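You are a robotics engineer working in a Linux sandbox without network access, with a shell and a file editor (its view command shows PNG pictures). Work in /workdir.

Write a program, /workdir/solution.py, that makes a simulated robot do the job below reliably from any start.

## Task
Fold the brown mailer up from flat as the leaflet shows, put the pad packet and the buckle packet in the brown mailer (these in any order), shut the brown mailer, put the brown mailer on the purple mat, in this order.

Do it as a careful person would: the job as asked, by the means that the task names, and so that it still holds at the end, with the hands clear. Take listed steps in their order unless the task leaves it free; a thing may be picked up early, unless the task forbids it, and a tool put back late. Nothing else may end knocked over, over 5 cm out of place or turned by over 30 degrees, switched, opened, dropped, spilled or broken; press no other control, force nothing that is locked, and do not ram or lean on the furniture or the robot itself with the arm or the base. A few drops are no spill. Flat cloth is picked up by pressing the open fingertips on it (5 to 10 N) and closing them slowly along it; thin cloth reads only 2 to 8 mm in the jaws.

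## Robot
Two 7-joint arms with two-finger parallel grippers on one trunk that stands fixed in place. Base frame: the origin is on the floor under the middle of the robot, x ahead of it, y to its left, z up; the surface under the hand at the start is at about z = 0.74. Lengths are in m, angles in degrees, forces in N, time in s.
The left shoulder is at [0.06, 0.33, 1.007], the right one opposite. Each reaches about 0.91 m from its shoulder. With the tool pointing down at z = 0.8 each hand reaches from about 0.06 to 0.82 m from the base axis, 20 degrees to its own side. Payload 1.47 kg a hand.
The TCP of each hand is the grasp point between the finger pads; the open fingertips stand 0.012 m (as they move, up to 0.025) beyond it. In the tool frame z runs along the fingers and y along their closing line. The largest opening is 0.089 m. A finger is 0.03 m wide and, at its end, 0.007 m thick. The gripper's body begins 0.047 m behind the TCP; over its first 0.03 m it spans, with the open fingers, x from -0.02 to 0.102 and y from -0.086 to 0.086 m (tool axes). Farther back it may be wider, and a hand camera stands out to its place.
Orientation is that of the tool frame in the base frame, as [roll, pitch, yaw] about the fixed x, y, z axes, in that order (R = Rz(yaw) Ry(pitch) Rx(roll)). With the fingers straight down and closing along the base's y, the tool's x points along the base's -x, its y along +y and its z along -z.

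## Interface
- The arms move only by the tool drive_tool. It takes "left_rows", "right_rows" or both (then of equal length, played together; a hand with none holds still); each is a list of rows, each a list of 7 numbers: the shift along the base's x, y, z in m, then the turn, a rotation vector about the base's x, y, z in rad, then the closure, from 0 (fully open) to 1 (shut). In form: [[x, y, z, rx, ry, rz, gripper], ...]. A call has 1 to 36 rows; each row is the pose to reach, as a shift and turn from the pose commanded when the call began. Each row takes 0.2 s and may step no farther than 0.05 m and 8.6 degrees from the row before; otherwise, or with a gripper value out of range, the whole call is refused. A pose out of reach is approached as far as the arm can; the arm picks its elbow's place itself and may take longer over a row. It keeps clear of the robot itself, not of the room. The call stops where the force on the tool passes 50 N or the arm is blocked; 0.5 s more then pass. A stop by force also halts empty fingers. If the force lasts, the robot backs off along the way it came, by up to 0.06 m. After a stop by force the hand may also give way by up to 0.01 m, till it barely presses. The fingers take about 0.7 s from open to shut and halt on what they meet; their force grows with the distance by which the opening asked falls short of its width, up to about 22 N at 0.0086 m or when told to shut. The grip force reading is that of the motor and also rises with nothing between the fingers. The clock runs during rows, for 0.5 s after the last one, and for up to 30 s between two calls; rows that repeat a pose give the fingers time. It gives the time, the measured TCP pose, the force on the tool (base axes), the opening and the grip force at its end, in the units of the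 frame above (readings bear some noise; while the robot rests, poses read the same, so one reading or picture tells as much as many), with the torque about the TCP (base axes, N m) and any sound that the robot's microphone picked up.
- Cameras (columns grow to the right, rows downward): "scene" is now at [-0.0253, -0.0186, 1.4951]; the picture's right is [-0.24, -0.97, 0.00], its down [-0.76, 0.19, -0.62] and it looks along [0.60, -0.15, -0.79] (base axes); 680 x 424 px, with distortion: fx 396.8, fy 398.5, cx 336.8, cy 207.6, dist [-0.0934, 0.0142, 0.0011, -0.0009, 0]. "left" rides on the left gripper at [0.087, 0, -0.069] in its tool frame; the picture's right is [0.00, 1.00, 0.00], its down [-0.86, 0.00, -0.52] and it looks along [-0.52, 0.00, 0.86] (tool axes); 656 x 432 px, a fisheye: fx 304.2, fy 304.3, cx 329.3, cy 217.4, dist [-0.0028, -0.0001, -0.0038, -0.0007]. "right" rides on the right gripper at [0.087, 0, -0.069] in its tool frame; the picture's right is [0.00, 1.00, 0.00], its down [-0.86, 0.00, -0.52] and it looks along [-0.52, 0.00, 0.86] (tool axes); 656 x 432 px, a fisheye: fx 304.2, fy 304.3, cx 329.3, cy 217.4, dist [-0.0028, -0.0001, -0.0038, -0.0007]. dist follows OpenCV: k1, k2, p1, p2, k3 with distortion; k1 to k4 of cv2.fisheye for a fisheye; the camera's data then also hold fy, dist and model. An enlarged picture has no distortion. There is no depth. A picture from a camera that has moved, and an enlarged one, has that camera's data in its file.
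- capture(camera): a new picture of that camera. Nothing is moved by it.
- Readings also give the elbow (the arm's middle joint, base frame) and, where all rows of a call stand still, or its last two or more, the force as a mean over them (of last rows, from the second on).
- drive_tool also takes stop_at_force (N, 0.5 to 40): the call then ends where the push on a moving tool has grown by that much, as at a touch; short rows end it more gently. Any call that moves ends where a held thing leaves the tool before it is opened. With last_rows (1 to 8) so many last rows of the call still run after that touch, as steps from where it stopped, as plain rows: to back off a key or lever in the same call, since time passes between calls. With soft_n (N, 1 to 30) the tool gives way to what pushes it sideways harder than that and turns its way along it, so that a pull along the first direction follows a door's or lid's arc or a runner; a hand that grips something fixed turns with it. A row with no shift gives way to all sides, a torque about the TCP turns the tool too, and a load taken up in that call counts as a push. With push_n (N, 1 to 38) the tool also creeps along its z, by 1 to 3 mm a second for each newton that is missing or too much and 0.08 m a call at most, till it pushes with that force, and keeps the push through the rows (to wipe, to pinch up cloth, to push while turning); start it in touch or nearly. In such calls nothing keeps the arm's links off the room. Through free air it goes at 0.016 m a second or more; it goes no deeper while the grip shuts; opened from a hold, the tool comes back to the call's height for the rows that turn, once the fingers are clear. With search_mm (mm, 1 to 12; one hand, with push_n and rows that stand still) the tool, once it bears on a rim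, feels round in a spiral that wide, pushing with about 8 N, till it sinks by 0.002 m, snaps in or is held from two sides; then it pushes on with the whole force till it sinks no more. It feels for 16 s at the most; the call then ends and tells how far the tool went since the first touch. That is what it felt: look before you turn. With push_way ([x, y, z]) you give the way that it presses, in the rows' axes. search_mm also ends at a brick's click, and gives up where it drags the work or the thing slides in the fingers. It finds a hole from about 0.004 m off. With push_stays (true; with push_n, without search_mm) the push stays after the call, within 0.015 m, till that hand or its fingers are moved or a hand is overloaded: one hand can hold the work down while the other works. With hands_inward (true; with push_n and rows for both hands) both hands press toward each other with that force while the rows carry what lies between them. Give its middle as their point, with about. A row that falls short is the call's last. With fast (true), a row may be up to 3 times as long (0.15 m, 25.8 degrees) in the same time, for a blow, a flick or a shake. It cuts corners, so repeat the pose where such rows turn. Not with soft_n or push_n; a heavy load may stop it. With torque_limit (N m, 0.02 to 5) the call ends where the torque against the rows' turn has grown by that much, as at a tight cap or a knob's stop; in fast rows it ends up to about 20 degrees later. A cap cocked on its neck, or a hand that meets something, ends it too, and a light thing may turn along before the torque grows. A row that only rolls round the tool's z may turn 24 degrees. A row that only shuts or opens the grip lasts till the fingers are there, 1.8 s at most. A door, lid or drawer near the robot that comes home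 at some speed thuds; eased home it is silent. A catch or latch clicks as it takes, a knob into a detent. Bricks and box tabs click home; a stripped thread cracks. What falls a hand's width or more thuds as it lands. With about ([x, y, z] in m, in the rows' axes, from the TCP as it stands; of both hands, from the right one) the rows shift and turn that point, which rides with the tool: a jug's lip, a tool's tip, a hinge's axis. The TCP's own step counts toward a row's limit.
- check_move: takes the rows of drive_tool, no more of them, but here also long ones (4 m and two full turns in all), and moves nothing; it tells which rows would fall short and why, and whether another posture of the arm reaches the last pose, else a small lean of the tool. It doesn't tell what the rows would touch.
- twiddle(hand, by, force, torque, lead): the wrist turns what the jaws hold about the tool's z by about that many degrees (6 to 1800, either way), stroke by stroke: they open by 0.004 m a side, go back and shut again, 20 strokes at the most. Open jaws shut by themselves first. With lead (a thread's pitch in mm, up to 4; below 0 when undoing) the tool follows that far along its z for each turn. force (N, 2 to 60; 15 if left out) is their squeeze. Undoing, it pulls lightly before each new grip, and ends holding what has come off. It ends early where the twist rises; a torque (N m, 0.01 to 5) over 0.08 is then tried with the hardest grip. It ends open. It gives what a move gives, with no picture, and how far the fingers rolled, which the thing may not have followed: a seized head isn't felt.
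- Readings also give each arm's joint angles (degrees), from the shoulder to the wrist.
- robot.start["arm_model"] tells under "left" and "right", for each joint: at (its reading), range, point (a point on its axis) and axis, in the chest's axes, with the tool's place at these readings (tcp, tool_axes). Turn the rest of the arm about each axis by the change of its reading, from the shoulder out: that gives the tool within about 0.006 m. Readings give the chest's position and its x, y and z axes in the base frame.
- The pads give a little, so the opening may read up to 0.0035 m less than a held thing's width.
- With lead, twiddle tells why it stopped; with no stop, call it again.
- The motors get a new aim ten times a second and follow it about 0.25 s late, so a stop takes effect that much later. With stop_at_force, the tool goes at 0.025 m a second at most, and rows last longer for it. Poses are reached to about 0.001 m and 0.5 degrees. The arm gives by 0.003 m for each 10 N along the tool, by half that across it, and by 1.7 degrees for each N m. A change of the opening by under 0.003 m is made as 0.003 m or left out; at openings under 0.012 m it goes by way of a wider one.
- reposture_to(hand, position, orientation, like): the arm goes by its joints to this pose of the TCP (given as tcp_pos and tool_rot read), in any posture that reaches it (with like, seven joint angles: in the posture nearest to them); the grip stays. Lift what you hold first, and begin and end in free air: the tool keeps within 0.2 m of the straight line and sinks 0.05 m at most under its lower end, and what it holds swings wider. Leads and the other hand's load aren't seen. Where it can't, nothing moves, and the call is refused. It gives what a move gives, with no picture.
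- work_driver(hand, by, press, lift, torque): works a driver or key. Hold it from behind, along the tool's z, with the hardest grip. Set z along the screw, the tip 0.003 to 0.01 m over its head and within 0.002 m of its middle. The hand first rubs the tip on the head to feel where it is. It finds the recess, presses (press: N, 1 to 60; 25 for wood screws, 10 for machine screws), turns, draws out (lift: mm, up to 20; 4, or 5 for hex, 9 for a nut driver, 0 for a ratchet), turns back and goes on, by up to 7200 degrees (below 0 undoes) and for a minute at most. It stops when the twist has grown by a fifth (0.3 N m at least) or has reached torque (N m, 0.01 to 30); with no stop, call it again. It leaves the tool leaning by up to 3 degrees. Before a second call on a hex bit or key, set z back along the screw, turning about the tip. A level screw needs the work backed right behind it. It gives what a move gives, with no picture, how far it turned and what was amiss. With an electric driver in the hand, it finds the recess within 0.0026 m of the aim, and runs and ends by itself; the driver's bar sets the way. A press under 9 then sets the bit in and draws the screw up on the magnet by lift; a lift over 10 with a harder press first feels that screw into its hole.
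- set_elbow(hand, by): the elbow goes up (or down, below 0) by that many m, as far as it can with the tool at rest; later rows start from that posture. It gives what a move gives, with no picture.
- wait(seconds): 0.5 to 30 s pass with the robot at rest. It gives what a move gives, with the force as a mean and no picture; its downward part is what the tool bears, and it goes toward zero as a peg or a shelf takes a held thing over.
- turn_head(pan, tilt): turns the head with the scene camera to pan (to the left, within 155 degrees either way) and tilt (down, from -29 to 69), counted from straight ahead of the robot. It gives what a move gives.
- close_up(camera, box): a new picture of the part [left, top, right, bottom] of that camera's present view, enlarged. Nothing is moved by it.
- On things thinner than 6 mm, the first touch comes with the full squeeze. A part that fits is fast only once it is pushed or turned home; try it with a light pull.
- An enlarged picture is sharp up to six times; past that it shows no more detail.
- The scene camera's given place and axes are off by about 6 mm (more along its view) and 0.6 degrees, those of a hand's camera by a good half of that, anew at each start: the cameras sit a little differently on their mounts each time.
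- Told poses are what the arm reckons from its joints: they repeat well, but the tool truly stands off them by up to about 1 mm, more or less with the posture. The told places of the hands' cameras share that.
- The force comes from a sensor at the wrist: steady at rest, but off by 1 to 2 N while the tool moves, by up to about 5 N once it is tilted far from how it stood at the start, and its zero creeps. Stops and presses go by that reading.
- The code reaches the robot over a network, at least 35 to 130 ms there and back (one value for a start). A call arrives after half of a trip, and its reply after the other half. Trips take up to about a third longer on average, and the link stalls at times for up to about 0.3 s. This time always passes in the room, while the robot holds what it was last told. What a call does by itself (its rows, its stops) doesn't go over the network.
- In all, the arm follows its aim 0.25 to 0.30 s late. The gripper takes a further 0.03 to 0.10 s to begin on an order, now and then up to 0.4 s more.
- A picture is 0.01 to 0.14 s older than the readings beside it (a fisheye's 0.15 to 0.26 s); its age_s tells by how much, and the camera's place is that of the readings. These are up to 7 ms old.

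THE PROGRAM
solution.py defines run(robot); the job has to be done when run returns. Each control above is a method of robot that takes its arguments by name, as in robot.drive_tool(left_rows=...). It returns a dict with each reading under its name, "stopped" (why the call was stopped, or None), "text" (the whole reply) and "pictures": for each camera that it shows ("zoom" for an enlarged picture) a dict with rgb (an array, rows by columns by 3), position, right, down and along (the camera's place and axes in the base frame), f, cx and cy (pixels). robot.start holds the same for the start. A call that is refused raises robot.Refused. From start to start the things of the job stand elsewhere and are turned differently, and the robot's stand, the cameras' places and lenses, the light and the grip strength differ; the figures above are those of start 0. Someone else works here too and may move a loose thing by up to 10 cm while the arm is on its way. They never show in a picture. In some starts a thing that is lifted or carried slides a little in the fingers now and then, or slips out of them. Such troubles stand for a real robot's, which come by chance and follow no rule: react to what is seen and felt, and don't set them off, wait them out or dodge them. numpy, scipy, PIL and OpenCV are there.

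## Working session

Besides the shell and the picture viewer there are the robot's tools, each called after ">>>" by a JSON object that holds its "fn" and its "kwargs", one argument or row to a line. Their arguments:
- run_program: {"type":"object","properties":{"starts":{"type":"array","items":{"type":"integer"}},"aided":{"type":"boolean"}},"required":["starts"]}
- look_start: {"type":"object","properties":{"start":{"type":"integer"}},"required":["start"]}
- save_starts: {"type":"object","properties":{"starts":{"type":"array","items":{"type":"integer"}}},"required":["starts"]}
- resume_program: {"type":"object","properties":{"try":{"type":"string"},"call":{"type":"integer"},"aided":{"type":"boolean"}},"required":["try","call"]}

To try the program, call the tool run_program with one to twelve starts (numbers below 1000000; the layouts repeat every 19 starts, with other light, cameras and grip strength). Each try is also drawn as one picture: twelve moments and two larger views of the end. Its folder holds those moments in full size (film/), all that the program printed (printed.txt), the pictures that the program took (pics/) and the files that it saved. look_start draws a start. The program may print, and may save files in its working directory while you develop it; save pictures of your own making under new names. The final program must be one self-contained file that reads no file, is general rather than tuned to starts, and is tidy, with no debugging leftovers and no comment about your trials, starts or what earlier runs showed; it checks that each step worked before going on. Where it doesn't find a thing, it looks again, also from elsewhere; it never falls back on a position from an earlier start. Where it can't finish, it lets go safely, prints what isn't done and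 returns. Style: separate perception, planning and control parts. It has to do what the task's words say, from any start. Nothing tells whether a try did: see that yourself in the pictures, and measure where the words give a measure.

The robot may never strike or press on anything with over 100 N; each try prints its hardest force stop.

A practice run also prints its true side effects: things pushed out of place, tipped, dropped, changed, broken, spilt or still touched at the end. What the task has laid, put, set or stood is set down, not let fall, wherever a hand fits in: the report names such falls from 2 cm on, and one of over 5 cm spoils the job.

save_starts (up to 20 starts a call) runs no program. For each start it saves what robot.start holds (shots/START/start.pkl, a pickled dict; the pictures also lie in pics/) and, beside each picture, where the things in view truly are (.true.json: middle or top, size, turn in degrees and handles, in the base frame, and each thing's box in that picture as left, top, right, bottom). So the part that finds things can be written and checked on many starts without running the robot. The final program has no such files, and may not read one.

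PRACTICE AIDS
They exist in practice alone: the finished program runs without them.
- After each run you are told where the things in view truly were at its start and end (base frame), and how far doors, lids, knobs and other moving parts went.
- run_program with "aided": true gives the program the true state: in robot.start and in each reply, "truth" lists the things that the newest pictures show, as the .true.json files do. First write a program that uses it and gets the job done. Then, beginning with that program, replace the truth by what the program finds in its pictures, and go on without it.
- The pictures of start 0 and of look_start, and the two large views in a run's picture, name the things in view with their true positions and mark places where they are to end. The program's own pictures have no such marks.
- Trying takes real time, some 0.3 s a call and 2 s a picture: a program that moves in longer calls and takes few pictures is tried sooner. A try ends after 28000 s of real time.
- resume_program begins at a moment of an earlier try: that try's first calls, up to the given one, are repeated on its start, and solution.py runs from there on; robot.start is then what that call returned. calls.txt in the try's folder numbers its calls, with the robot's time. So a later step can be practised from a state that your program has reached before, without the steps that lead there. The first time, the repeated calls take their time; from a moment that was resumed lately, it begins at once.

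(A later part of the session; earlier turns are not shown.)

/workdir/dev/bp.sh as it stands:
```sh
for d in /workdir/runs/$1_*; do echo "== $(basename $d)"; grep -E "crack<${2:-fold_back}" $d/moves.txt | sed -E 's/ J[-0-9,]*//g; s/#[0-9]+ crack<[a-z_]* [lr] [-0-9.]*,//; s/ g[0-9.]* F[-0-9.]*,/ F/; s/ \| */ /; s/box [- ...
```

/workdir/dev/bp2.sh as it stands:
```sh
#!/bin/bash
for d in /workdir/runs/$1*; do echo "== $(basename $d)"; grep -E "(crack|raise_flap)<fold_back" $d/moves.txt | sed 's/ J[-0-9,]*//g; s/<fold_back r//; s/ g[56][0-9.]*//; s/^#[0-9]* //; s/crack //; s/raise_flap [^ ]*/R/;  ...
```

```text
truly, parts that move: brown mailer right inner wall turns from 90 (shut) to 0 (open) degrees: -0 at the start, -0 to -0 on the way, -0 at the end; brown mailer right back ear turns from 90 (shut) to 0 (open) degrees: 0 at the start, 0 to 0.2 on the way, 0.2 at the end; brown mailer right wall top turns from 90 (shut) to 0 (open) degrees: -0 at the start, -0 to -0 on the way, -0 at the end; brown mailer right outer wall turns from 90 (shut) to 0 (open) degrees: -0 at the start, -0 to 0.1 on the way, 0.1 at the end; brown mailer right lid wing turns from 90 (shut) to 0 (open) degrees: 0 at the start, 0 to 0 on the way, 0 at the end; brown mailer left front ear turns from 90 (shut) to 0 (open) degrees: -0 at the start, -49.8 to 0.1 on the way, -24.9 at the end; brown mailer left wall top turns from 90 (shut) to 0 (open) degrees: -0 at the start, -0 to -0 on the way, -0 at the end; brown mailer left outer wall turns from 90 (shut) to 0 (open) degrees: -0 at the start, -0 to 0.4 on the way, 0.1 at the end

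start 142: the program ran to its end; ended at 190 s after 86 calls; force stops 0; side effects: none; picture: runs/083_start142/film.png
truly, at the start (base frame, m): brown mailer middle [0.458, -0.076, 0.741], turned -19.0 degrees; pad packet middle [0.355, 0.307, 0.748], turned 22.0 degrees; brown mailer inside top [0.46, -0.072, 0.743], turned -19.0 degrees; buckle packet middle [0.64, 0.28, 0.748], turned 134.0 degrees; purple mat top [0.47, -0.35, 0.742], turned -90.0 degrees; brown mailer left lid wing middle [0.418, 0.106, 0.741], turned to 0.0 degrees (shut 90.0, open 0.0); brown mailer tuck flap middle [0.535, 0.144, 0.741], turned to -0.0 degrees (shut 90.0, open 0.0); brown mailer lid middle [0.51, 0.074, 0.741], turned to -0.0 degrees (shut 90.0, open 0.0); brown mailer left back ear middle [0.383, 0.034, 0.741], turned to 0.0 degrees (shut 90.0, open 0.0); brown mailer front wall middle [0.432, -0.151, 0.741], turned to 0.0 degrees (shut 90.0, open 0.0); brown mailer right front ear middle [0.534, -0.186, 0.741], turned to -0.0 degrees (shut 90.0, open 0.0); brown mailer left front ear middle [0.331, -0.115, 0.741], turned to -0.0 degrees (shut 90.0, open 0.0); brown mailer back wall middle [0.485, 0.0, 0.741], turned to -0.0 degrees (shut 90.0, open 0.0); brown mailer right lid wing middle [0.603, 0.042, 0.741], turned to 0.0 degrees (shut 90.0, open 0.0); brown mailer right outer wall middle [0.569, -0.115, 0.741], turned to -0.0 degrees (shut 90.0, open 0.0); brown mailer left outer wall middle [0.348, -0.038, 0.741], turned to -0.0 degrees (shut 90.0, open 0.0)
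truly, at the end (base frame, m): brown mailer middle [0.394, 0.0, 0.742], turned -86.0 degrees; pad packet middle [0.355, 0.307, 0.748], turned 22.0 degrees; brown mailer inside top [0.398, 0.0, 0.743], turned -86.0 degrees; buckle packet middle [0.64, 0.28, 0.748], turned 134.0 degrees; purple mat top [0.47, -0.35, 0.742], turned -90.0 degrees; brown mailer right inner wall middle [0.406, -0.18, 0.742], turned to -0.0 degrees (shut 90.0, open 0.0); brown mailer left inner wall middle [0.382, 0.179, 0.742], turned to -0.0 degrees (shut 90.0, open 0.0); brown mailer right front ear middle [0.338, -0.108, 0.769], turned to -31.3 degrees (shut 90.0, open 0.0); brown mailer right wall top middle [0.404, -0.149, 0.742], turned to -0.0 degrees (shut 90.0, open 0.0); brown mailer left wall top middle [0.384, 0.148, 0.742], turned to -0.0 degrees (shut 90.0, open 0.0); brown mailer left front ear middle [0.324, 0.099, 0.769], turned to -31.3 degrees (shut 90.0, open 0.0); brown mailer right outer wall middle [0.402, -0.117, 0.742], turned to 0.1 degrees (shut 90.0, open 0.0); brown mailer left outer wall middle [0.386, 0.116, 0.742], turned to 0.1 degrees (shut 90.0, open 0.0); brown mailer left back ear middle [0.465, 0.112, 0.742], turned to 0.2 degrees (shut 90.0, open 0.0); brown mailer right back ear middle [0.48, -0.102, 0.742], turned to 0.1 degrees (shut 90.0, open 0.0); brown mailer front wall middle [0.343, -0.004, 0.77], turned to 89.6 degrees (shut 90.0, open 0.0)
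truly, parts that move: brown mailer left lid wing turns from 90 (shut) to 0 (open) degrees: 0 at the start, 0 to 0 on the way, 0 at the end; brown mailer tuck flap turns from 90 (shut) to 0 (open) degrees: -0 at the start, -0 to -0 on the way, -0 at the end; brown mailer lid turns from 90 (shut) to 0 (open) degrees: -0 at the start, -0.1 to -0 on the way, -0.1 at the end; brown mailer left back ear turns from 90 (shut) to 0 (open) degrees: 0 at the start, 0 to 0.2 on the way, 0.2 at the end; brown mailer front wall turns from 90 (shut) to 0 (open) degrees: 0 at the start, 0 to 155.4 on the way, 89.6 at the end; brown mailer right front ear turns from 90 (shut) to 0 (open) degrees: -0 at the start, -60.1 to 0.1 on the way, -31.3 at the end; brown mailer left front ear turns from 90 (shut) to 0 (open) degrees: -0 at the start, -60.1 to -0 on the way, -31.3 at the end; brown mailer back wall turns from 90 (shut) to 0 (open) degrees: -0 at the start, -0 to 0.1 on the way, 0.1 at the end

start 157: the program ran to its end; ended at 226 s after 109 calls; force stops 0; side effects: none; picture: runs/083_start157/film.png
truly, at the start (base frame, m): brown mailer middle [0.467, -0.047, 0.741], turned -136.0 degrees; pad packet middle [0.531, 0.221, 0.748], turned -171.0 degrees; brown mailer inside top [0.47, -0.05, 0.743], turned -136.0 degrees; buckle packet middle [0.381, 0.162, 0.748], turned -89.0 degrees; purple mat top [0.52, -0.4, 0.742], turned -90.0 degrees; brown mailer left front ear middle [0.49, 0.084, 0.741], turned to -0.0 degrees (shut 90.0, open 0.0); brown mailer front wall middle [0.412, 0.011, 0.741], turned to 0.0 degrees (shut 90.0, open 0.0); brown mailer right back ear middle [0.444, -0.178, 0.741], turned to 0.0 degrees (shut 90.0, open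 0.0); brown mailer left outer wall middle [0.552, 0.034, 0.741], turned to -0.0 degrees (shut 90.0, open 0.0); brown mailer right lid wing middle [0.507, -0.229, 0.741], turned to 0.0 degrees (shut 90.0, open 0.0); brown mailer left wall top middle [0.575, 0.056, 0.741], turned to -0.0 degrees (shut 90.0, open 0.0); brown mailer left inner wall middle [0.597, 0.078, 0.741], turned to -0.0 degrees (shut 90.0, open 0.0); brown mailer right outer wall middle [0.383, -0.128, 0.741], turned to -0.0 degrees (shut 90.0, open 0.0); brown mailer right wall top middle [0.36, -0.15, 0.741], turned to -0.0 degrees (shut 90.0, open 0.0); brown mailer right inner wall middle [0.337, -0.171, 0.741], turned to -0.0 degrees (shut 90.0, open 0.0); brown mailer back wall middle [0.523, -0.104, 0.741], turned to -0.0 degrees (shut 90.0, open 0.0)
truly, at the end (base frame, m): brown mailer middle [0.467, 0.003, 0.742], turned -89.0 degrees; pad packet middle [0.538, 0.288, 0.748], turned -171.0 degrees; brown mailer inside top [0.471, 0.003, 0.743], turned -89.0 degrees; buckle packet middle [0.449, 0.379, 0.748], turned -90.0 degrees; purple mat top [0.52, -0.4, 0.742], turned -90.0 degrees; brown mailer right inner wall middle [0.47, -0.177, 0.742], turned to -0.0 degrees (shut 90.0, open 0.0); brown mailer left inner wall middle [0.464, 0.182, 0.742], turned to -0.0 degrees (shut 90.0, open 0.0); brown mailer right front ear middle [0.407, -0.104, 0.768], turned to -24.5 degrees (shut 90.0, open 0.0); brown mailer left front ear middle [0.404, 0.107, 0.768], turned to -24.5 degrees (shut 90.0, open 0.0); brown mailer right wall top middle [0.47, -0.146, 0.742], turned to 0.0 degrees (shut 90.0, open 0.0); brown mailer left wall top middle [0.465, 0.151, 0.742], turned to -0.0 degrees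 (shut 90.0, open 0.0); brown mailer right outer wall middle [0.469, -0.114, 0.742], turned to 0.1 degrees (shut 90.0, open 0.0); brown mailer left outer wall middle [0.465, 0.12, 0.742], turned to 0.1 degrees (shut 90.0, open 0.0); brown mailer left back ear middle [0.544, 0.111, 0.742], turned to 0.0 degrees (shut 90.0, open 0.0); brown mailer right back ear middle [0.548, -0.104, 0.742], turned to 0.2 degrees (shut 90.0, open 0.0); brown mailer front wall middle [0.415, 0.002, 0.77], turned to 87.9 degrees (shut 90.0, open 0.0)
truly, parts that move: brown mailer left front ear turns from 90 (shut) to 0 (open) degrees: -0 at the start, -49.5 to 0.1 on the way, -24.5 at the end; brown mailer front wall turns from 90 (shut) to 0 (open) degrees: 0 at the start, 0 to 152.2 on the way, 87.9 at the end; brown mailer right back ear turns from 90 (shut) to 0 (open) degrees: 0 at the start, 0 to 0.2 on the way, 0.2 at the end; brown mailer left outer wall turns from 90 (shut) to 0 (open) degrees: -0 at the start, -0 to 0.3 on the way, 0.1 at the end; brown mailer right lid wing turns from 90 (shut) to 0 (open) degrees: 0 at the start, 0 to 0 on the way, 0 at the end; brown mailer left wall top turns from 90 (shut) to 0 (open) degrees: -0 at the start, -0 to -0 on the way, -0 at the end; brown mailer left inner wall turns from 90 (shut) to 0 (open) degrees: -0 at the start, -0 to -0 on the way, -0 at the end; brown mailer right outer wall turns from 90 (shut) to 0 (open) degrees: -0 at the start, -0 to 0.1 on the way, 0.1 at the end

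start 165: the program ran to its end; ended at 234 s after 109 calls; force stops 0; side effects: none; picture: runs/083_start165/film.png
truly, at the start (base frame, m): brown mailer middle [0.478, -0.043, 0.741], turned -170.0 degrees; pad packet middle [0.414, 0.206, 0.748], turned -100.0 degrees; brown mailer inside top [0.479, -0.047, 0.743], turned -170.0 degrees; buckle packet middle [0.575, 0.192, 0.748], turned -61.0 degrees; purple mat top [0.52, -0.45, 0.742], turned -90.0 degrees; brown mailer tuck flap middle [0.518, -0.273, 0.741], turned to -0.0 degrees (shut 90.0, open 0.0); brown mailer lid middle [0.505, -0.199, 0.741], turned to -0.0 degrees (shut 90.0, open 0.0); brown mailer right lid wing middle [0.409, -0.216, 0.741], turned to 0.0 degrees (shut 90.0, open 0.0); brown mailer back wall middle [0.492, -0.122, 0.741], turned to -0.0 degrees (shut 90.0, open 0.0); brown mailer right back ear middle [0.386, -0.139, 0.741], turned to 0.0 degrees (shut 90.0, open 0.0); brown mailer left lid wing middle [0.602, -0.183, 0.741], turned to 0.0 degrees (shut 90.0, open 0.0); brown mailer left back ear middle [0.598, -0.102, 0.741], turned to 0.0 degrees (shut 90.0, open 0.0); brown mailer right outer wall middle [0.363, -0.063, 0.741], turned to -0.0 degrees (shut 90.0, open 0.0); brown mailer right wall top middle [0.332, -0.068, 0.741], turned to -0.0 degrees (shut 90.0, open 0.0); brown mailer front wall middle [0.465, 0.036, 0.741], turned to 0.0 degrees (shut 90.0, open 0.0); brown mailer right inner wall middle [0.301, -0.073, 0.741], turned to -0.0 degrees (shut 90.0, open 0.0)
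truly, at the end (base frame, m): brown mailer middle [0.464, 0.004, 0.742], turned -89.0 degrees; pad packet middle [0.45, 0.289, 0.748], turned -100.0 degrees; brown mailer inside top [0.468, 0.004, 0.743], turned -89.0 degrees; buckle packet middle [0.599, 0.274, 0.748], turned -61.0 degrees; purple mat top [0.52, -0.45, 0.742], turned -90.0 degrees; brown mailer right inner wall middle [0.467, -0.176, 0.742], turned to -0.0 degrees (shut 90.0, open 0.0); brown mailer left inner wall middle [0.462, 0.183, 0.742], turned to -0.0 degrees (shut 90.0, open 0.0); brown mailer right front ear middle [0.402, -0.101, 0.769], turned to -33.9 degrees (shut 90.0, open 0.0); brown mailer right wall top middle [0.467, -0.145, 0.742], turned to 0.0 degrees (shut 90.0, open 0.0); brown mailer left front ear middle [0.399, 0.106, 0.769], turned to -33.9 degrees (shut 90.0, open 0.0); brown mailer left wall top middle [0.462, 0.152, 0.742], turned to -0.0 degrees (shut 90.0, open 0.0); brown mailer right outer wall middle [0.466, -0.113, 0.742], turned to 0.1 degrees (shut 90.0, open 0.0); brown mailer left outer wall middle [0.463, 0.121, 0.742], turned to 0.1 degrees (shut 90.0, open 0.0); brown mailer right back ear middle [0.545, -0.103, 0.742], turned to 0.1 degrees (shut 90.0, open 0.0); brown mailer left back ear middle [0.541, 0.112, 0.742], turned to 0.0 degrees (shut 90.0, open 0.0); brown mailer front wall middle [0.413, 0.003, 0.77], turned to 90.2 degrees (shut 90.0, open 0.0)
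truly, parts that move: brown mailer tuck flap turns from 90 (shut) to 0 (open) degrees: -0 at the start, -0 to -0 on the way, -0 at the end; brown mailer lid turns from 90 (shut) to 0 (open) degrees: -0 at the start, -0.1 to -0 on the way, -0.1 at the end; brown mailer right lid wing turns from 90 (shut) to 0 (open) degrees: 0 at the start, 0 to 0 on the way, 0 at the end; brown mailer back wall turns from 90 (shut) to 0 (open) degrees: -0 at the start, -0 to 0.1 on the way, 0.1 at the end; brown mailer right back ear turns from 90 (shut) to 0 (open) degrees: 0 at the start, 0 to 0.1 on the way, 0.1 at the end; brown mailer left lid wing turns from 90 (shut) to 0 (open) degrees: 0 at the start, 0 to 0 on the way, 0 at the end; brown mailer left back ear turns from 90 (shut) to 0 (open) degrees: 0 at the start, 0 to 0 on the way, 0 at the end; brown mailer right outer wall turns from 90 (shut) to 0 (open) degrees: -0 at the start, -0 to 0.1 on the way, 0.1 at the end

start 167: the program ran to its end; ended at 298 s after 135 calls; force stops 0; side effects: none; picture: runs/083_start167/film.png
truly, at the start (base frame, m): brown mailer middle [0.533, -0.028, 0.741], turned -179.0 degrees; pad packet middle [0.62, 0.221, 0.748], turned -102.0 degrees; brown mailer inside top [0.533, -0.032, 0.743], turned -179.0 degrees; buckle packet middle [0.448, 0.176, 0.748], turned -33.0 degrees; purple mat top [0.52, -0.4, 0.742], turned -90.0 degrees; brown mailer front wall middle [0.531, 0.052, 0.741], turned to 0.0 degrees (shut 90.0, open 0.0); brown mailer right lid wing middle [0.439, -0.189, 0.741], turned to 0.0 degrees (shut 90.0, open 0.0); brown mailer left front ear middle [0.638, 0.053, 0.741], turned to -0.0 degrees (shut 90.0, open 0.0); brown mailer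 right back ear middle [0.427, -0.109, 0.741], turned to 0.0 degrees (shut 90.0, open 0.0); brown mailer lid middle [0.537, -0.186, 0.741], turned to -0.0 degrees (shut 90.0, open 0.0); brown mailer back wall middle [0.535, -0.108, 0.741], turned to -0.0 degrees (shut 90.0, open 0.0); brown mailer right front ear middle [0.423, 0.048, 0.741], turned to -0.0 degrees (shut 90.0, open 0.0); brown mailer right outer wall middle [0.416, -0.031, 0.741], turned to -0.0 degrees (shut 90.0, open 0.0); brown mailer right wall top middle [0.384, -0.032, 0.741], turned to -0.0 degrees (shut 90.0, open 0.0); brown mailer tuck flap middle [0.539, -0.261, 0.741], turned to -0.0 degrees (shut 90.0, open 0.0); brown mailer right inner wall middle [0.353, -0.033, 0.741], turned to -0.0 degrees (shut 90.0, open 0.0)
truly, at the end (base frame, m): brown mailer middle [0.452, 0.001, 0.742], turned -88.0 degrees; pad packet middle [0.615, 0.262, 0.748], turned -102.0 degrees; brown mailer inside top [0.456, 0.001, 0.743], turned -88.0 degrees; buckle packet middle [0.449, 0.292, 0.748], turned -34.0 degrees; purple mat top [0.52, -0.4, 0.742], turned -90.0 degrees; brown mailer right inner wall middle [0.457, -0.179, 0.742], turned to -0.0 degrees (shut 90.0, open 0.0); brown mailer left inner wall middle [0.446, 0.181, 0.742], turned to 0.0 degrees (shut 90.0, open 0.0); brown mailer right front ear middle [0.392, -0.105, 0.768], turned to -30.4 degrees (shut 90.0, open 0.0); brown mailer right wall top middle [0.456, -0.148, 0.742], turned to 0.0 degrees (shut 90.0, open 0.0); brown mailer left front ear middle [0.385, 0.103, 0.768], turned to -30.4 degrees (shut 90.0, open 0.0); brown mailer left wall top middle [0.447, 0.15, 0.742], turned to -0.0 degrees (shut 90.0, open 0.0); brown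 mailer right outer wall middle [0.455, -0.116, 0.742], turned to 0.1 degrees (shut 90.0, open 0.0); brown mailer left outer wall middle [0.448, 0.118, 0.742], turned to 0.1 degrees (shut 90.0, open 0.0); brown mailer left back ear middle [0.527, 0.111, 0.742], turned to 0.0 degrees (shut 90.0, open 0.0); brown mailer right back ear middle [0.533, -0.104, 0.742], turned to 0.2 degrees (shut 90.0, open 0.0); brown mailer front wall middle [0.4, -0.001, 0.77], turned to 89.4 degrees (shut 90.0, open 0.0)
truly, parts that move: brown mailer front wall turns from 90 (shut) to 0 (open) degrees: 0 at the start, 0 to 155 on the way, 89.4 at the end; brown mailer right lid wing turns from 90 (shut) to 0 (open) degrees: 0 at the start, 0 to 0 on the way, 0 at the end; brown mailer left front ear turns from 90 (shut) to 0 (open) degrees: -0 at the start, -58.9 to 0.2 on the way, -30.4 at the end; brown mailer right back ear turns from 90 (shut) to 0 (open) degrees: 0 at the start, 0 to 0.2 on the way, 0.2 at the end; brown mailer lid turns from 90 (shut) to 0 (open) degrees: -0 at the start, -0.1 to -0 on the way, -0.1 at the end; brown mailer back wall turns from 90 (shut) to 0 (open) degrees: -0 at the start, -0 to 0.1 on the way, 0.1 at the end; brown mailer right front ear turns from 90 (shut) to 0 (open) degrees: -0 at the start, -58.9 to -0 on the way, -30.4 at the end; brown mailer right outer wall turns from 90 (shut) to 0 (open) degrees: -0 at the start, -0 to 0.1 on the way, 0.1 at the end

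start 146: the program ran to its end; ended at 231 s after 110 calls; force stops 0; side effects: none; picture: runs/083_start146/film.png
truly, at the start (base frame, m): brown mailer middle [0.478, -0.043, 0.741], turned -170.0 degrees; pad packet middle [0.414, 0.206, 0.748], turned -100.0 degrees; brown mailer inside top [0.479, -0.047, 0.743], turned -170.0 degrees; buckle packet middle [0.575, 0.192, 0.748], turned -61.0 degrees; purple mat top [0.52, -0.45, 0.742], turned -90.0 degrees; brown mailer right lid wing middle [0.409, -0.216, 0.741], turned to 0.0 degrees (shut 90.0, open 0.0); brown mailer right back ear middle [0.386, -0.139, 0.741], turned to 0.0 degrees (shut 90.0, open 0.0); brown mailer lid middle [0.505, -0.199, 0.741], turned to -0.0 degrees (shut 90.0, open 0.0); brown mailer back wall middle [0.492, -0.122, 0.741], turned to -0.0 degrees (shut 90.0, open 0.0); brown mailer front wall middle [0.465, 0.036, 0.741], turned to 0.0 degrees (shut 90.0, open 0.0); brown mailer right outer wall middle [0.363, -0.063, 0.741], turned to -0.0 degrees (shut 90.0, open 0.0); brown mailer tuck flap middle [0.518, -0.273, 0.741], turned to -0.0 degrees (shut 90.0, open 0.0); brown mailer right wall top middle [0.332, -0.068, 0.741], turned to -0.0 degrees (shut 90.0, open 0.0); brown mailer right front ear middle [0.359, 0.016, 0.741], turned to -0.0 degrees (shut 90.0, open 0.0); brown mailer right inner wall middle [0.301, -0.073, 0.741], turned to -0.0 degrees (shut 90.0, open 0.0); brown mailer left lid wing middle [0.602, -0.183, 0.741], turned to 0.0 degrees (shut 90.0, open 0.0)
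truly, at the end (base frame, m): brown mailer middle [0.465, 0.003, 0.742], turned -88.0 degrees; pad packet middle [0.45, 0.298, 0.748], turned -99.0 degrees; brown mailer inside top [0.469, 0.003, 0.743], turned -88.0 degrees; buckle packet middle [0.616, 0.267, 0.748], turned -62.0 degrees; purple mat top [0.52, -0.45, 0.742], turned -90.0 degrees; brown mailer right inner wall middle [0.47, -0.177, 0.742], turned to -0.0 degrees (shut 90.0, open 0.0); brown mailer left inner wall middle [0.46, 0.183, 0.742], turned to -0.0 degrees (shut 90.0, open 0.0); brown mailer right front ear middle [0.405, -0.103, 0.768], turned to -30.0 degrees (shut 90.0, open 0.0); brown mailer right wall top middle [0.469, -0.146, 0.742], turned to 0.0 degrees (shut 90.0, open 0.0); brown mailer left front ear middle [0.399, 0.106, 0.768], turned to -30.0 degrees (shut 90.0, open 0.0); brown mailer left wall top middle [0.461, 0.152, 0.742], turned to -0.0 degrees (shut 90.0, open 0.0); brown mailer right outer wall middle [0.468, -0.114, 0.742], turned to 0.1 degrees (shut 90.0, open 0.0); brown mailer left outer wall middle [0.462, 0.12, 0.742], turned to 0.1 degrees (shut 90.0, open 0.0); brown mailer left back ear middle [0.541, 0.112, 0.742], turned to 0.0 degrees (shut 90.0, open 0.0); brown mailer right back ear middle [0.547, -0.102, 0.742], turned to 0.1 degrees (shut 90.0, open 0.0); brown mailer front wall middle [0.413, 0.002, 0.77], turned to 89.4 degrees (shut 90.0, open 0.0)
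truly, parts that move: brown mailer right lid wing turns from 90 (shut) to 0 (open) degrees: 0 at the start, 0 to 0 on the way, 0 at the end; brown mailer right back ear turns from 90 (shut) to 0 (open) degrees: 0 at the start, 0 to 0.1 on the way, 0.1 at the end; brown mailer lid turns from 90 (shut) to 0 (open) degrees: -0 at the start, -0.1 to -0 on the way, -0.1 at the end; brown mailer back wall turns from 90 (shut) to 0 (open) degrees: -0 at the start, -0 to 0.1 on the way, 0 at the end; brown mailer front wall turns from 90 (shut) to 0 (open) degrees: 0 at the start, 0 to 154.9 on the way, 89.4 at the end; brown mailer right outer wall turns from 90 (shut) to 0 (open) degrees: -0 at the start, -0 to 0.1 on the way, 0.1 at the end; brown mailer tuck flap turns from 90 (shut) to 0 (open) degrees: -0 at the start, -0 to -0 on the way, -0 at the end; brown mailer right wall top turns from 90 (shut) to 0 (open) degrees: -0 at the start, -0 to -0 on the way, 0 at the end

start 141: the program ran to its end; ended at 289 s after 134 calls; force stops 0; side effects: none; picture: runs/083_start141/film.png
truly, at the start (base frame, m): brown mailer middle [0.43, -0.156, 0.742], turned -60.0 degrees; pad packet middle [0.345, 0.15, 0.748], turned 4.0 degrees; brown mailer inside top [0.434, -0.154, 0.743], turned -60.0 degrees; buckle packet middle [0.55, 0.197, 0.748], turned -36.0 degrees; purple mat top [0.47, -0.45, 0.742], turned -90.0 degrees; brown mailer right front ear middle [0.416, -0.288, 0.742], turned to -0.0 degrees (shut 90.0, open 0.0); brown mailer right wall top middle [0.505, -0.285, 0.743], turned to 0.0 degrees (shut 90.0, open 0.0); brown mailer right outer wall middle [0.489, -0.257, 0.742], turned to 1.1 degrees (shut 90.0, open 0.0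); brown mailer right inner wall middle [0.52, -0.311, 0.743], turned to 0.0 degrees (shut 90.0, open 0.0); brown mailer left lid wing middle [0.518, 0.008, 0.742], turned to 0.0 degrees (shut 90.0, open 0.0); brown mailer left back ear middle [0.444, -0.023, 0.742], turned to 0.0 degrees (shut 90.0, open 0.0); brown mailer front wall middle [0.361, -0.196, 0.742], turned to -0.0 degrees (shut 90.0, open 0.0); brown mailer left inner wall middle [0.34, 0.0, 0.742], turned to 0.0 degrees (shut 90.0, open 0.0); brown mailer right back ear middle [0.552, -0.209, 0.742], turned to -0.0 degrees (shut 90.0, open 0.0); brown mailer left wall top middle [0.355, -0.027, 0.742], turned to 0.0 degrees (shut 90.0, open 0.0); brown mailer left outer wall middle [0.371, -0.055, 0.742], turned to 0.0 degrees (shut 90.0, open 0.0)
truly, at the end (base frame, m): brown mailer middle [0.395, 0.0, 0.742], turned -86.0 degrees; pad packet middle [0.447, 0.3, 0.748], turned 4.0 degrees; brown mailer inside top [0.399, 0.0, 0.743], turned -86.0 degrees; buckle packet middle [0.584, 0.33, 0.748], turned -36.0 degrees; purple mat top [0.47, -0.45, 0.742], turned -90.0 degrees; brown mailer right inner wall middle [0.408, -0.18, 0.742], turned to 0.1 degrees (shut 90.0, open 0.0); brown mailer left inner wall middle [0.382, 0.179, 0.742], turned to -0.0 degrees (shut 90.0, open 0.0); brown mailer right front ear middle [0.339, -0.108, 0.769], turned to -33.0 degrees (shut 90.0, open 0.0); brown mailer right wall top middle [0.405, -0.149, 0.742], turned to 0.1 degrees (shut 90.0, open 0.0); brown mailer left wall top middle [0.384, 0.148, 0.742], turned to 0.0 degrees (shut 90.0, open 0.0); brown mailer left front ear middle [0.324, 0.099, 0.769], turned to -33.0 degrees (shut 90.0, open 0.0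); brown mailer right outer wall middle [0.403, -0.117, 0.742], turned to 0.1 degrees (shut 90.0, open 0.0); brown mailer left outer wall middle [0.387, 0.117, 0.742], turned to 0.2 degrees (shut 90.0, open 0.0); brown mailer left back ear middle [0.466, 0.112, 0.742], turned to 0.2 degrees (shut 90.0, open 0.0); brown mailer right back ear middle [0.481, -0.102, 0.742], turned to 0.1 degrees (shut 90.0, open 0.0); brown mailer front wall middle [0.344, -0.004, 0.77], turned to 90.1 degrees (shut 90.0, open 0.0)
truly, parts that move: brown mailer right front ear turns from 90 (shut) to 0 (open) degrees: -0 at the start, -62.9 to -0 on the way, -33 at the end; brown mailer right wall top turns from 90 (shut) to 0 (open) degrees: 0 at the start, 0 to 0.3 on the way, 0.1 at the end; brown mailer right outer wall turns from 90 (shut) to 0 (open) degrees: 1.1 at the start, -0 to 1.1 on the way, 0.1 at the end; brown mailer right inner wall turns from 90 (shut) to 0 (open) degrees: 0 at the start, 0 to 0.2 on the way, 0.1 at the end; brown mailer left lid wing turns from 90 (shut) to 0 (open) degrees: 0 at the start, 0 to 0.1 on the way, 0.1 at the end; brown mailer left back ear turns from 90 (shut) to 0 (open) degrees: 0 at the start, 0 to 0.2 on the way, 0.2 at the end; brown mailer front wall turns from 90 (shut) to 0 (open) degrees: -0 at the start, -0 to 156.2 on the way, 90.1 at the end; brown mailer left inner wall turns from 90 (shut) to 0 (open) degrees: 0 at the start, 0 to 0 on the way, -0 at the end

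start 150: the program ran to its end; ended at 195 s after 95 calls; force stops 0; side effects: none; picture: runs/083_start150/film.png
truly, at the start (base frame, m): brown mailer middle [0.422, 0.023, 0.741], turned -113.0 degrees; pad packet middle [0.326, 0.305, 0.748], turned 27.0 degrees; brown mailer inside top [0.426, 0.021, 0.743], turned -113.0 degrees; buckle packet middle [0.641, 0.149, 0.748], turned -164.0 degrees; purple mat top [0.47, -0.4, 0.742], turned -90.0 degrees; brown mailer left inner wall middle [0.492, 0.189, 0.741], turned to -0.0 degrees (shut 90.0, open 0.0); brown mailer left wall top middle [0.48, 0.16, 0.741], turned to -0.0 degrees (shut 90.0, open 0.0); brown mailer left outer wall middle [0.467, 0.131, 0.741], turned to -0.0 degrees (shut 90.0, open 0.0); brown mailer left front ear middle [0.391, 0.152, 0.741], turned to -0.0 degrees (shut 90.0, open 0.0); brown mailer right back ear middle [0.453, -0.106, 0.741], turned to 0.0 degrees (shut 90.0, open 0.0); brown mailer right wall top middle [0.364, -0.114, 0.741], turned to -0.0 degrees (shut 90.0, open 0.0); brown mailer right outer wall middle [0.376, -0.085, 0.741], turned to -0.0 degrees (shut 90.0, open 0.0); brown mailer right inner wall middle [0.352, -0.143, 0.741], turned to -0.0 degrees (shut 90.0, open 0.0); brown mailer right lid wing middle [0.53, -0.129, 0.741], turned to 0.0 degrees (shut 90.0, open 0.0); brown mailer left back ear middle [0.536, 0.091, 0.741], turned to 0.0 degrees (shut 90.0, open 0.0); brown mailer back wall middle [0.496, -0.008, 0.741], turned to -0.0 degrees (shut 90.0, open 0.0)
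truly, at the end (base frame, m): brown mailer middle [0.423, 0.001, 0.742], turned -90.0 degrees; pad packet middle [0.326, 0.305, 0.748], turned 27.0 degrees; brown mailer inside top [0.427, 0.001, 0.743], turned -90.0 degrees; buckle packet middle [0.612, 0.256, 0.748], turned -164.0 degrees; purple mat top [0.47, -0.4, 0.742], turned -90.0 degrees; brown mailer right inner wall middle [0.424, -0.179, 0.742], turned to -0.0 degrees (shut 90.0, open 0.0); brown mailer left inner wall middle [0.422, 0.181, 0.742], turned to 0.0 degrees (shut 90.0, open 0.0); brown mailer right front ear middle [0.359, -0.102, 0.769], turned to -38.5 degrees (shut 90.0, open 0.0); brown mailer right wall top middle [0.424, -0.148, 0.742], turned to -0.0 degrees (shut 90.0, open 0.0); brown mailer left front ear middle [0.358, 0.103, 0.769], turned to -38.5 degrees (shut 90.0, open 0.0); brown mailer left wall top middle [0.423, 0.15, 0.742], turned to -0.0 degrees (shut 90.0, open 0.0); brown mailer right outer wall middle [0.424, -0.116, 0.742], turned to 0.1 degrees (shut 90.0, open 0.0); brown mailer left outer wall middle [0.423, 0.118, 0.742], turned to 0.1 degrees (shut 90.0, open 0.0); brown mailer right back ear middle [0.502, -0.106, 0.742], turned to 0.2 degrees (shut 90.0, open 0.0); brown mailer left back ear middle [0.501, 0.109, 0.742], turned to 0.0 degrees (shut 90.0, open 0.0); brown mailer front wall middle [0.373, 0.001, 0.77], turned to 91.4 degrees (shut 90.0, open 0.0)
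truly, parts that move: brown mailer left inner wall turns from 90 (shut) to 0 (open) degrees: -0 at the start, -0 to -0 on the way, 0 at the end; brown mailer left wall top turns from 90 (shut) to 0 (open) degrees: -0 at the start, -0 to -0 on the way, -0 at the end; brown mailer left outer wall turns from 90 (shut) to 0 (open) degrees: -0 at the start, -0 to 0.2 on the way, 0.1 at the end; brown mailer left front ear turns from 90 (shut) to 0 (open) degrees: -0 at the start, -71.7 to 0.1 on the way, -38.5 at the end; brown mailer right back ear turns from 90 (shut) to 0 (open) degrees: 0 at the start, 0 to 0.2 on the way, 0.2 at the end; brown mailer right wall top turns from 90 (shut) to 0 (open) degrees: -0 at the start, -0 to -0 on the way, -0 at the end; brown mailer right outer wall turns from 90 (shut) to 0 (open) degrees: -0 at the start, -0 to 0.2 on the way, 0.1 at the end; brown mailer right inner wall turns from 90 (shut) to 0 (open) degrees: -0 at the start, -0 to -0 on the way, -0 at the end

start 158: the program ran to its end; ended at 202 s after 96 calls; force stops 0; side effects: none; picture: runs/083_start158/film.png
truly, at the start (base frame, m): brown mailer middle [0.514, 0.032, 0.741], turned -69.0 degrees; pad packet middle [0.437, 0.315, 0.748], turned -147.0 degrees; brown mailer inside top [0.518, 0.033, 0.743], turned -69.0 degrees; buckle packet middle [0.588, 0.302, 0.748], turned -27.0 degrees; purple mat top [0.57, -0.35, 0.742], turned -90.0 degrees; brown mailer left inner wall middle [0.45, 0.2, 0.741], turned to -0.0 degrees (shut 90.0, open 0.0); brown mailer right front ear middle [0.479, -0.096, 0.741], turned to -0.0 degrees (shut 90.0, open 0.0); brown mailer left wall top middle [0.461, 0.171, 0.741], turned to -0.0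 degrees (shut 90.0, open 0.0); brown mailer front wall middle [0.44, 0.004, 0.741], turned to 0.0 degrees (shut 90.0, open 0.0); brown mailer left outer wall middle [0.473, 0.141, 0.741], turned to -0.0 degrees (shut 90.0, open 0.0); brown mailer left back ear middle [0.549, 0.16, 0.741], turned to 0.0 degrees (shut 90.0, open 0.0); brown mailer right outer wall middle [0.556, -0.077, 0.741], turned to -0.0 degrees (shut 90.0, open 0.0); brown mailer right wall top middle [0.567, -0.107, 0.741], turned to -0.0 degrees (shut 90.0, open 0.0); brown mailer left front ear middle [0.403, 0.104, 0.741], turned to -0.0 degrees (shut 90.0, open 0.0); brown mailer right inner wall middle [0.578, -0.136, 0.741], turned to -0.0 degrees (shut 90.0, open 0.0); brown mailer left lid wing middle [0.628, 0.18, 0.741], turned to 0.0 degrees (shut 90.0, open 0.0)
truly, at the end (base frame, m): brown mailer middle [0.437, 0.001, 0.742], turned -87.0 degrees; pad packet middle [0.437, 0.315, 0.748], turned -147.0 degrees; brown mailer inside top [0.441, 0.001, 0.743], turned -87.0 degrees; buckle packet middle [0.589, 0.325, 0.748], turned -27.0 degrees; purple mat top [0.57, -0.35, 0.742], turned -90.0 degrees; brown mailer right inner wall middle [0.445, -0.179, 0.742], turned to -0.0 degrees (shut 90.0, open 0.0); brown mailer left inner wall middle [0.429, 0.18, 0.742], turned to -0.0 degrees (shut 90.0, open 0.0); brown mailer right front ear middle [0.378, -0.106, 0.769], turned to -32.8 degrees (shut 90.0, open 0.0); brown mailer right wall top middle [0.444, -0.148, 0.742], turned to -0.0 degrees (shut 90.0, open 0.0); brown mailer left wall top middle [0.43, 0.149, 0.742], turned to 0.0 degrees (shut 90.0, open 0.0); brown mailer left front ear middle [0.369, 0.101, 0.769], turned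 to -32.8 degrees (shut 90.0, open 0.0); brown mailer right outer wall middle [0.442, -0.116, 0.742], turned to 0.1 degrees (shut 90.0, open 0.0); brown mailer left outer wall middle [0.432, 0.117, 0.742], turned to 0.0 degrees (shut 90.0, open 0.0); brown mailer left back ear middle [0.511, 0.111, 0.742], turned to 0.0 degrees (shut 90.0, open 0.0); brown mailer right back ear middle [0.52, -0.103, 0.742], turned to 0.1 degrees (shut 90.0, open 0.0); brown mailer front wall middle [0.386, -0.002, 0.77], turned to 90.1 degrees (shut 90.0, open 0.0)
truly, parts that move: brown mailer left inner wall turns from 90 (shut) to 0 (open) degrees: -0 at the start, -0 to -0 on the way, -0 at the end; brown mailer right front ear turns from 90 (shut) to 0 (open) degrees: -0 at the start, -62.5 to 0.1 on the way, -32.8 at the end; brown mailer left wall top turns from 90 (shut) to 0 (open) degrees: -0 at the start, -0 to -0 on the way, 0 at the end; brown mailer front wall turns from 90 (shut) to 0 (open) degrees: 0 at the start, -0.1 to 156.1 on the way, 90.1 at the end; brown mailer left outer wall turns from 90 (shut) to 0 (open) degrees: -0 at the start, -0 to -0 on the way, 0 at the end; brown mailer left back ear turns from 90 (shut) to 0 (open) degrees: 0 at the start, 0 to 0 on the way, 0 at the end; brown mailer right outer wall turns from 90 (shut) to 0 (open) degrees: -0 at the start, -0 to 0.1 on the way, 0.1 at the end; brown mailer right wall top turns from 90 (shut) to 0 (open) degrees: -0 at the start, -0 to -0 on the way, -0 at the end

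start 154: the program ran to its end; ended at 207 s after 96 calls; force stops 0; side effects: none; picture: runs/083_start154/film.png
truly, at the start (base frame, m): brown mailer middle [0.537, 0.06, 0.741], turned -57.0 degrees; pad packet middle [0.519, 0.338, 0.748], turned -155.0 degrees; brown mailer inside top [0.541, 0.062, 0.743], turned -57.0 degrees; buckle packet middle [0.717, 0.36, 0.748], turned 37.0 degrees; purple mat top [0.62, -0.3, 0.742], turned -90.0 degrees; brown mailer right front ear middle [0.531, -0.073, 0.741], turned to -0.0 degrees (shut 90.0, open 0.0); brown mailer front wall middle [0.471, 0.016, 0.741], turned to 0.0 degrees (shut 90.0, open 0.0); brown mailer right outer wall middle [0.602, -0.038, 0.741], turned to -0.0 degrees (shut 90.0, open 0.0); brown mailer right wall top middle [0.619, -0.064, 0.741], turned to -0.0 degrees (shut 90.0, open 0.0); brown mailer right inner wall middle [0.637, -0.09, 0.741], turned to -0.0 degrees (shut 90.0, open 0.0); brown mailer left inner wall middle [0.438, 0.21, 0.741], turned to -0.0 degrees (shut 90.0, open 0.0); brown mailer left wall top middle [0.455, 0.184, 0.741], turned to -0.0 degrees (shut 90.0, open 0.0); brown mailer left outer wall middle [0.473, 0.157, 0.741], turned to -0.0 degrees (shut 90.0, open 0.0); brown mailer left back ear middle [0.544, 0.193, 0.741], turned to 0.0 degrees (shut 90.0, open 0.0); brown mailer left front ear middle [0.413, 0.106, 0.741], turned to -0.0 degrees (shut 90.0, open 0.0); brown mailer right back ear middle [0.662, 0.013, 0.741], turned to 0.0 degrees (shut 90.0, open 0.0)
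truly, at the end (base frame, m): brown mailer middle [0.471, 0.047, 0.742], turned -87.0 degrees; pad packet middle [0.518, 0.363, 0.748], turned -155.0 degrees; brown mailer inside top [0.475, 0.047, 0.743], turned -87.0 degrees; buckle packet middle [0.717, 0.36, 0.748], turned 37.0 degrees; purple mat top [0.62, -0.3, 0.742], turned -90.0 degrees; brown mailer right inner wall middle [0.479, -0.133, 0.742], turned to -0.0 degrees (shut 90.0, open 0.0); brown mailer left inner wall middle [0.463, 0.226, 0.742], turned to -0.0 degrees (shut 90.0, open 0.0); brown mailer right front ear middle [0.413, -0.061, 0.768], turned to -28.3 degrees (shut 90.0, open 0.0); brown mailer right wall top middle [0.478, -0.102, 0.742], turned to -0.0 degrees (shut 90.0, open 0.0); brown mailer left front ear middle [0.404, 0.149, 0.768], turned to -28.3 degrees (shut 90.0, open 0.0); brown mailer left wall top middle [0.465, 0.195, 0.742], turned to 0.0 degrees (shut 90.0, open 0.0); brown mailer right outer wall middle [0.477, -0.07, 0.742], turned to 0.1 degrees (shut 90.0, open 0.0); brown mailer left outer wall middle [0.466, 0.164, 0.742], turned to 0.0 degrees (shut 90.0, open 0.0); brown mailer left back ear middle [0.545, 0.157, 0.742], turned to 0.0 degrees (shut 90.0, open 0.0); brown mailer right back ear middle [0.555, -0.057, 0.742], turned to 0.1 degrees (shut 90.0, open 0.0); brown mailer front wall middle [0.419, 0.044, 0.77], turned to 88.9 degrees (shut 90.0, open 0.0)
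truly, parts that move: brown mailer right front ear turns from 90 (shut) to 0 (open) degrees: -0 at the start, -55.6 to 0.1 on the way, -28.3 at the end; brown mailer front wall turns from 90 (shut) to 0 (open) degrees: 0 at the start, -0.3 to 154 on the way, 88.9 at the end; brown mailer right outer wall turns from 90 (shut) to 0 (open) degrees: -0 at the start, -0 to 0.1 on the way, 0.1 at the end; brown mailer right wall top turns from 90 (shut) to 0 (open) degrees: -0 at the start, -0 to -0 on the way, -0 at the end; brown mailer right inner wall turns from 90 (shut) to 0 (open) degrees: -0 at the start, -0 to -0 on the way, -0 at the end; brown mailer left inner wall turns from 90 (shut) to 0 (open) degrees: -0 at the start, -0 to -0 on the way, -0 at the end; brown mailer left wall top turns from 90 (shut) to 0 (open) degrees: -0 at the start, -0 to -0 on the way, 0 at the end; brown mailer left outer wall turns from 90 (shut) to 0 (open) degrees: -0 at the start, -0 to -0 on the way, 0 at the end
```

```bash
cd /workdir && python3 dev/fc.py "083" && grep -h HITCH runs/083*/log.txt; grep -c . runs/083*/printed.txt
```

```text
083:141 L8 y387 h23 Fz6 fr0 q7/6 sl3.5 FAIL          083:169 L17 y420 h25 Fz9 fr0 q8/7 sl5.4 
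083:160 L8 y388 h25 Fz6 fr- q- sl2.2 FAIL            083:158 L6 y434 h24 Fz4 fr4 q7/13 sl2.6 
083:142 L9 y389 h23 Fz7 fr3 q8/10 sl4.4              083:167 L15 y442 h21 Fz8 fr0 q9/5 sl3.7 FAIL
083:161 L9 y390 h24 Fz6 fr0 q6/7 sl5.0 FAIL          083:167 L15 y446 h23 Fz10 fr0 q6/7 sl6.0 
083:160 L8 y390 h25 Fz7 fr0 q10/7 sl3.8              083:146 L13 y461 h25 Fz8 fr3 q8/10 sl3.8 
083:141 L8 y390 h23 Fz8 fr8 q6/14 sl4.4              083:165 L13 y462 h22 Fz8 fr4 q8/9 sl1.6 
083:161 L9 y395 h24 Fz10 fr0 q7/6 sl3.0 FAIL         083:157 L5 y462 h23 Fz6 fr0 q8/7 sl4.0 
083:161 L9 y398 h23 Fz10 fr0 q7/7 sl3.6              083:154 L2 y469 h25 Fz4 fr3 q8/12 sl2.0 
083:150 L17 y419 h26 Fz9 fr3 q7/9 sl3.7              
  #92 HITCH the pad lost the flap's edge
  #88 HITCH stopped in row 4 (left hand): the force on the tool passed its limit at 50 N (the readings are from after the stop); the commanded pose is now the measured one
  #69 HITCH the pad lost the flap's edge
  #94 HITCH the pad lost the flap's edge
  #94 HITCH the pad lost the flap's edge
runs/083_start141/printed.txt:0
runs/083_start142/printed.txt:0
runs/083_start146/printed.txt:0
runs/083_start150/printed.txt:0
runs/083_start154/printed.txt:0
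runs/083_start157/printed.txt:0
runs/083_start158/printed.txt:0
runs/083_start160/printed.txt:0
runs/083_start161/printed.txt:0
runs/083_start165/printed.txt:0
runs/083_start167/printed.txt:0
runs/083_start169/printed.txt:0
```

```bash
cd /workdir && for s in 161 141 142 167; do echo == $s; grep "crack<fold_front" runs/083_start$s/moves.txt | sed 's/crack<fold_front //; s/ g[0-9.]* / /; s/ J[-0-9,]* / /' | head -22; done
```

```text
== 161
#62 r 28.3,-83.5,11.7 F-0.2,-0.1,0.2 | 
#63 r 28.0,-75.8,3.9 F0.3,-11.5,5.9 | 
#64 r 28.1,-73.4,3.9 F-0.2,-7.9,6.4 |  box 0.0,392.4,2.2
#65 r 28.2,-72.2,4.1 F0.3,-8.2,7.8 | 
#66 r 28.9,-72.1,10.3 F-0.9,-6.1,-1.7 | fron=7
#67 r 29.9,-69.5,16.7 F-0.4,-10.3,-1.4 | fron=13 box 0.2,394.6,2.9
#68 r 29.4,-60.8,25.7 F0.2,-0.1,0.0 | fron=0
#87 r 28.3,-83.4,11.5 F-0.1,0.1,0.4 | 
#88 r 27.6,-76.3,3.8 F2.1,-12.4,10.5 | 
#89 r 27.6,-74.7,3.8 F2.1,-8.9,10.8 |  box 0.2,396.4,3.5
#90 r 27.7,-73.9,3.6 F2.6,-9.2,11.8 | 
#91 r 28.0,-73.9,10.4 F-1.7,-6.9,-1.1 | fron=6
#92 r 29.0,-71.7,17.0 F-0.2,-9.3,-1.7 | fron=13 box 1.0,397.6,4.5
#93 r 29.4,-61.6,25.9 F-0.1,-0.3,-0.1 | fron=0
#111 r 28.2,-83.5,11.9 F0.1,0.1,0.7 | 
#112 r 27.9,-75.8,3.5 F2.0,-12.2,10.4 | 
#113 r 27.6,-74.1,3.8 F2.1,-8.5,10.9 |  box 0.8,399.6,5.1
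#114 r 27.7,-73.3,3.8 F2.8,-8.6,11.3 | 
#115 r 28.1,-73.4,10.7 F-1.0,-6.9,-0.4 | fron=7
#116 r 29.4,-70.8,17.1 F0.0,-9.1,-1.1 | fron=12 box 1.0,401.2,5.8
#117 r 28.9,-68.1,23.9 F1.8,-10.0,-0.6 | fron=20
#118 r 29.0,-64.1,30.0 F2.8,-11.7,1.6 | fron=26
== 141
#85 r 28.8,-83.7,11.7 F0.1,0.3,0.2 | 
#86 r 28.1,-75.5,3.6 F0.7,-12.1,6.1 | 
#87 r 28.2,-74.3,3.9 F1.0,-8.0,7.5 |  box -0.4,388.8,1.8
#88 r 28.3,-73.2,4.0 F0.6,-8.2,7.0 | 
#89 r 28.8,-72.7,10.9 F-1.1,-6.8,-0.7 | fron=6
#90 r 29.1,-70.8,17.6 F-0.2,-9.1,-1.6 | fron=13 box 0.0,390.4,2.2
#91 r 28.7,-61.1,26.9 F0.4,2.0,0.6 | fron=3
#110 r 28.2,-84.0,11.7 F0.4,0.0,0.4 | 
#111 r 28.4,-76.3,3.9 F2.0,-12.4,8.0 | 
#112 r 28.7,-74.3,4.0 F2.1,-8.3,8.1 | fron=5 box 0.0,393.2,3.4
#113 r 28.3,-73.2,3.8 F0.8,-8.5,7.9 | fron=8
#114 r 28.4,-72.3,10.9 F-0.4,-6.3,-1.1 | fron=14
#115 r 28.7,-69.5,17.6 F-0.3,-8.6,-1.0 | fron=22
#116 r 29.5,-65.8,24.2 F1.2,-8.3,-0.3 | fron=29 box 0.4,394.8,4.0
#117 r 29.2,-61.5,29.7 F2.1,-11.0,3.0 | fron=36
#118 r 28.9,-83.2,12.1 F0.1,0.1,0.1 | fron=15
== 142
#62 r 28.3,-84.2,11.8 F-0.1,-0.7,0.2 | 
#63 r 28.3,-76.4,4.0 F0.0,-12.9,6.9 | 
#64 r 28.2,-74.2,3.9 F0.9,-8.9,7.6 |  box 0.4,391.2,2.2
#65 r 28.2,-73.0,4.3 F-0.5,-9.2,7.1 | fron=3
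#66 r 28.2,-72.5,10.4 F-2.0,-8.2,-0.9 | fron=10
#67 r 29.1,-70.1,17.5 F-1.2,-9.3,-2.0 | fron=17 box 1.0,393.0,3.4
#68 r 29.4,-66.6,24.2 F0.3,-10.6,-0.5 | fron=24
#69 r 29.3,-62.6,30.9 F1.4,-11.5,1.8 | fron=32
#70 r 29.4,-83.5,12.3 F-0.2,-0.8,-0.3 | fron=13
== 167
#87 r 28.7,-83.8,11.6 F0.2,0.0,0.0 | 
#88 r 27.3,-76.6,4.3 F0.5,-11.8,7.8 | 
#89 r 27.9,-74.6,4.2 F0.4,-7.4,8.3 |  box -1.6,444.4,-1.1
#90 r 27.6,-73.2,4.3 F0.8,-8.8,9.8 | 
#91 r 27.9,-73.1,9.7 F-1.6,-8.7,-1.2 | fron=5
#92 r 28.4,-71.6,17.1 F-1.8,-8.9,-1.9 | fron=13
#93 r 29.4,-60.9,25.9 F-0.3,-0.4,-0.4 | fron=-0 box -1.0,445.6,0.0
#111 r 29.2,-84.5,11.5 F0.0,-0.4,0.0 | 
#112 r 27.4,-76.4,4.1 F1.0,-12.5,9.9 | 
#113 r 27.9,-75.1,4.3 F0.9,-8.9,8.3 |  box -0.8,447.6,0.5
#114 r 27.8,-73.5,4.4 F1.1,-9.2,8.2 |  box -0.4,449.2,1.1
#115 r 28.1,-73.4,10.7 F-2.4,-6.4,-1.3 | fron=7
#116 r 28.7,-71.5,16.5 F-0.9,-9.8,-2.1 | fron=13
#117 r 29.2,-67.9,22.9 F0.5,-10.9,-1.0 | fron=20
#118 r 29.0,-63.7,29.7 F0.8,-12.2,0.9 | fron=28 box -0.4,451.6,1.8
#119 r 29.3,-82.6,12.2 F-0.4,-0.5,0.1 | fron=10
```

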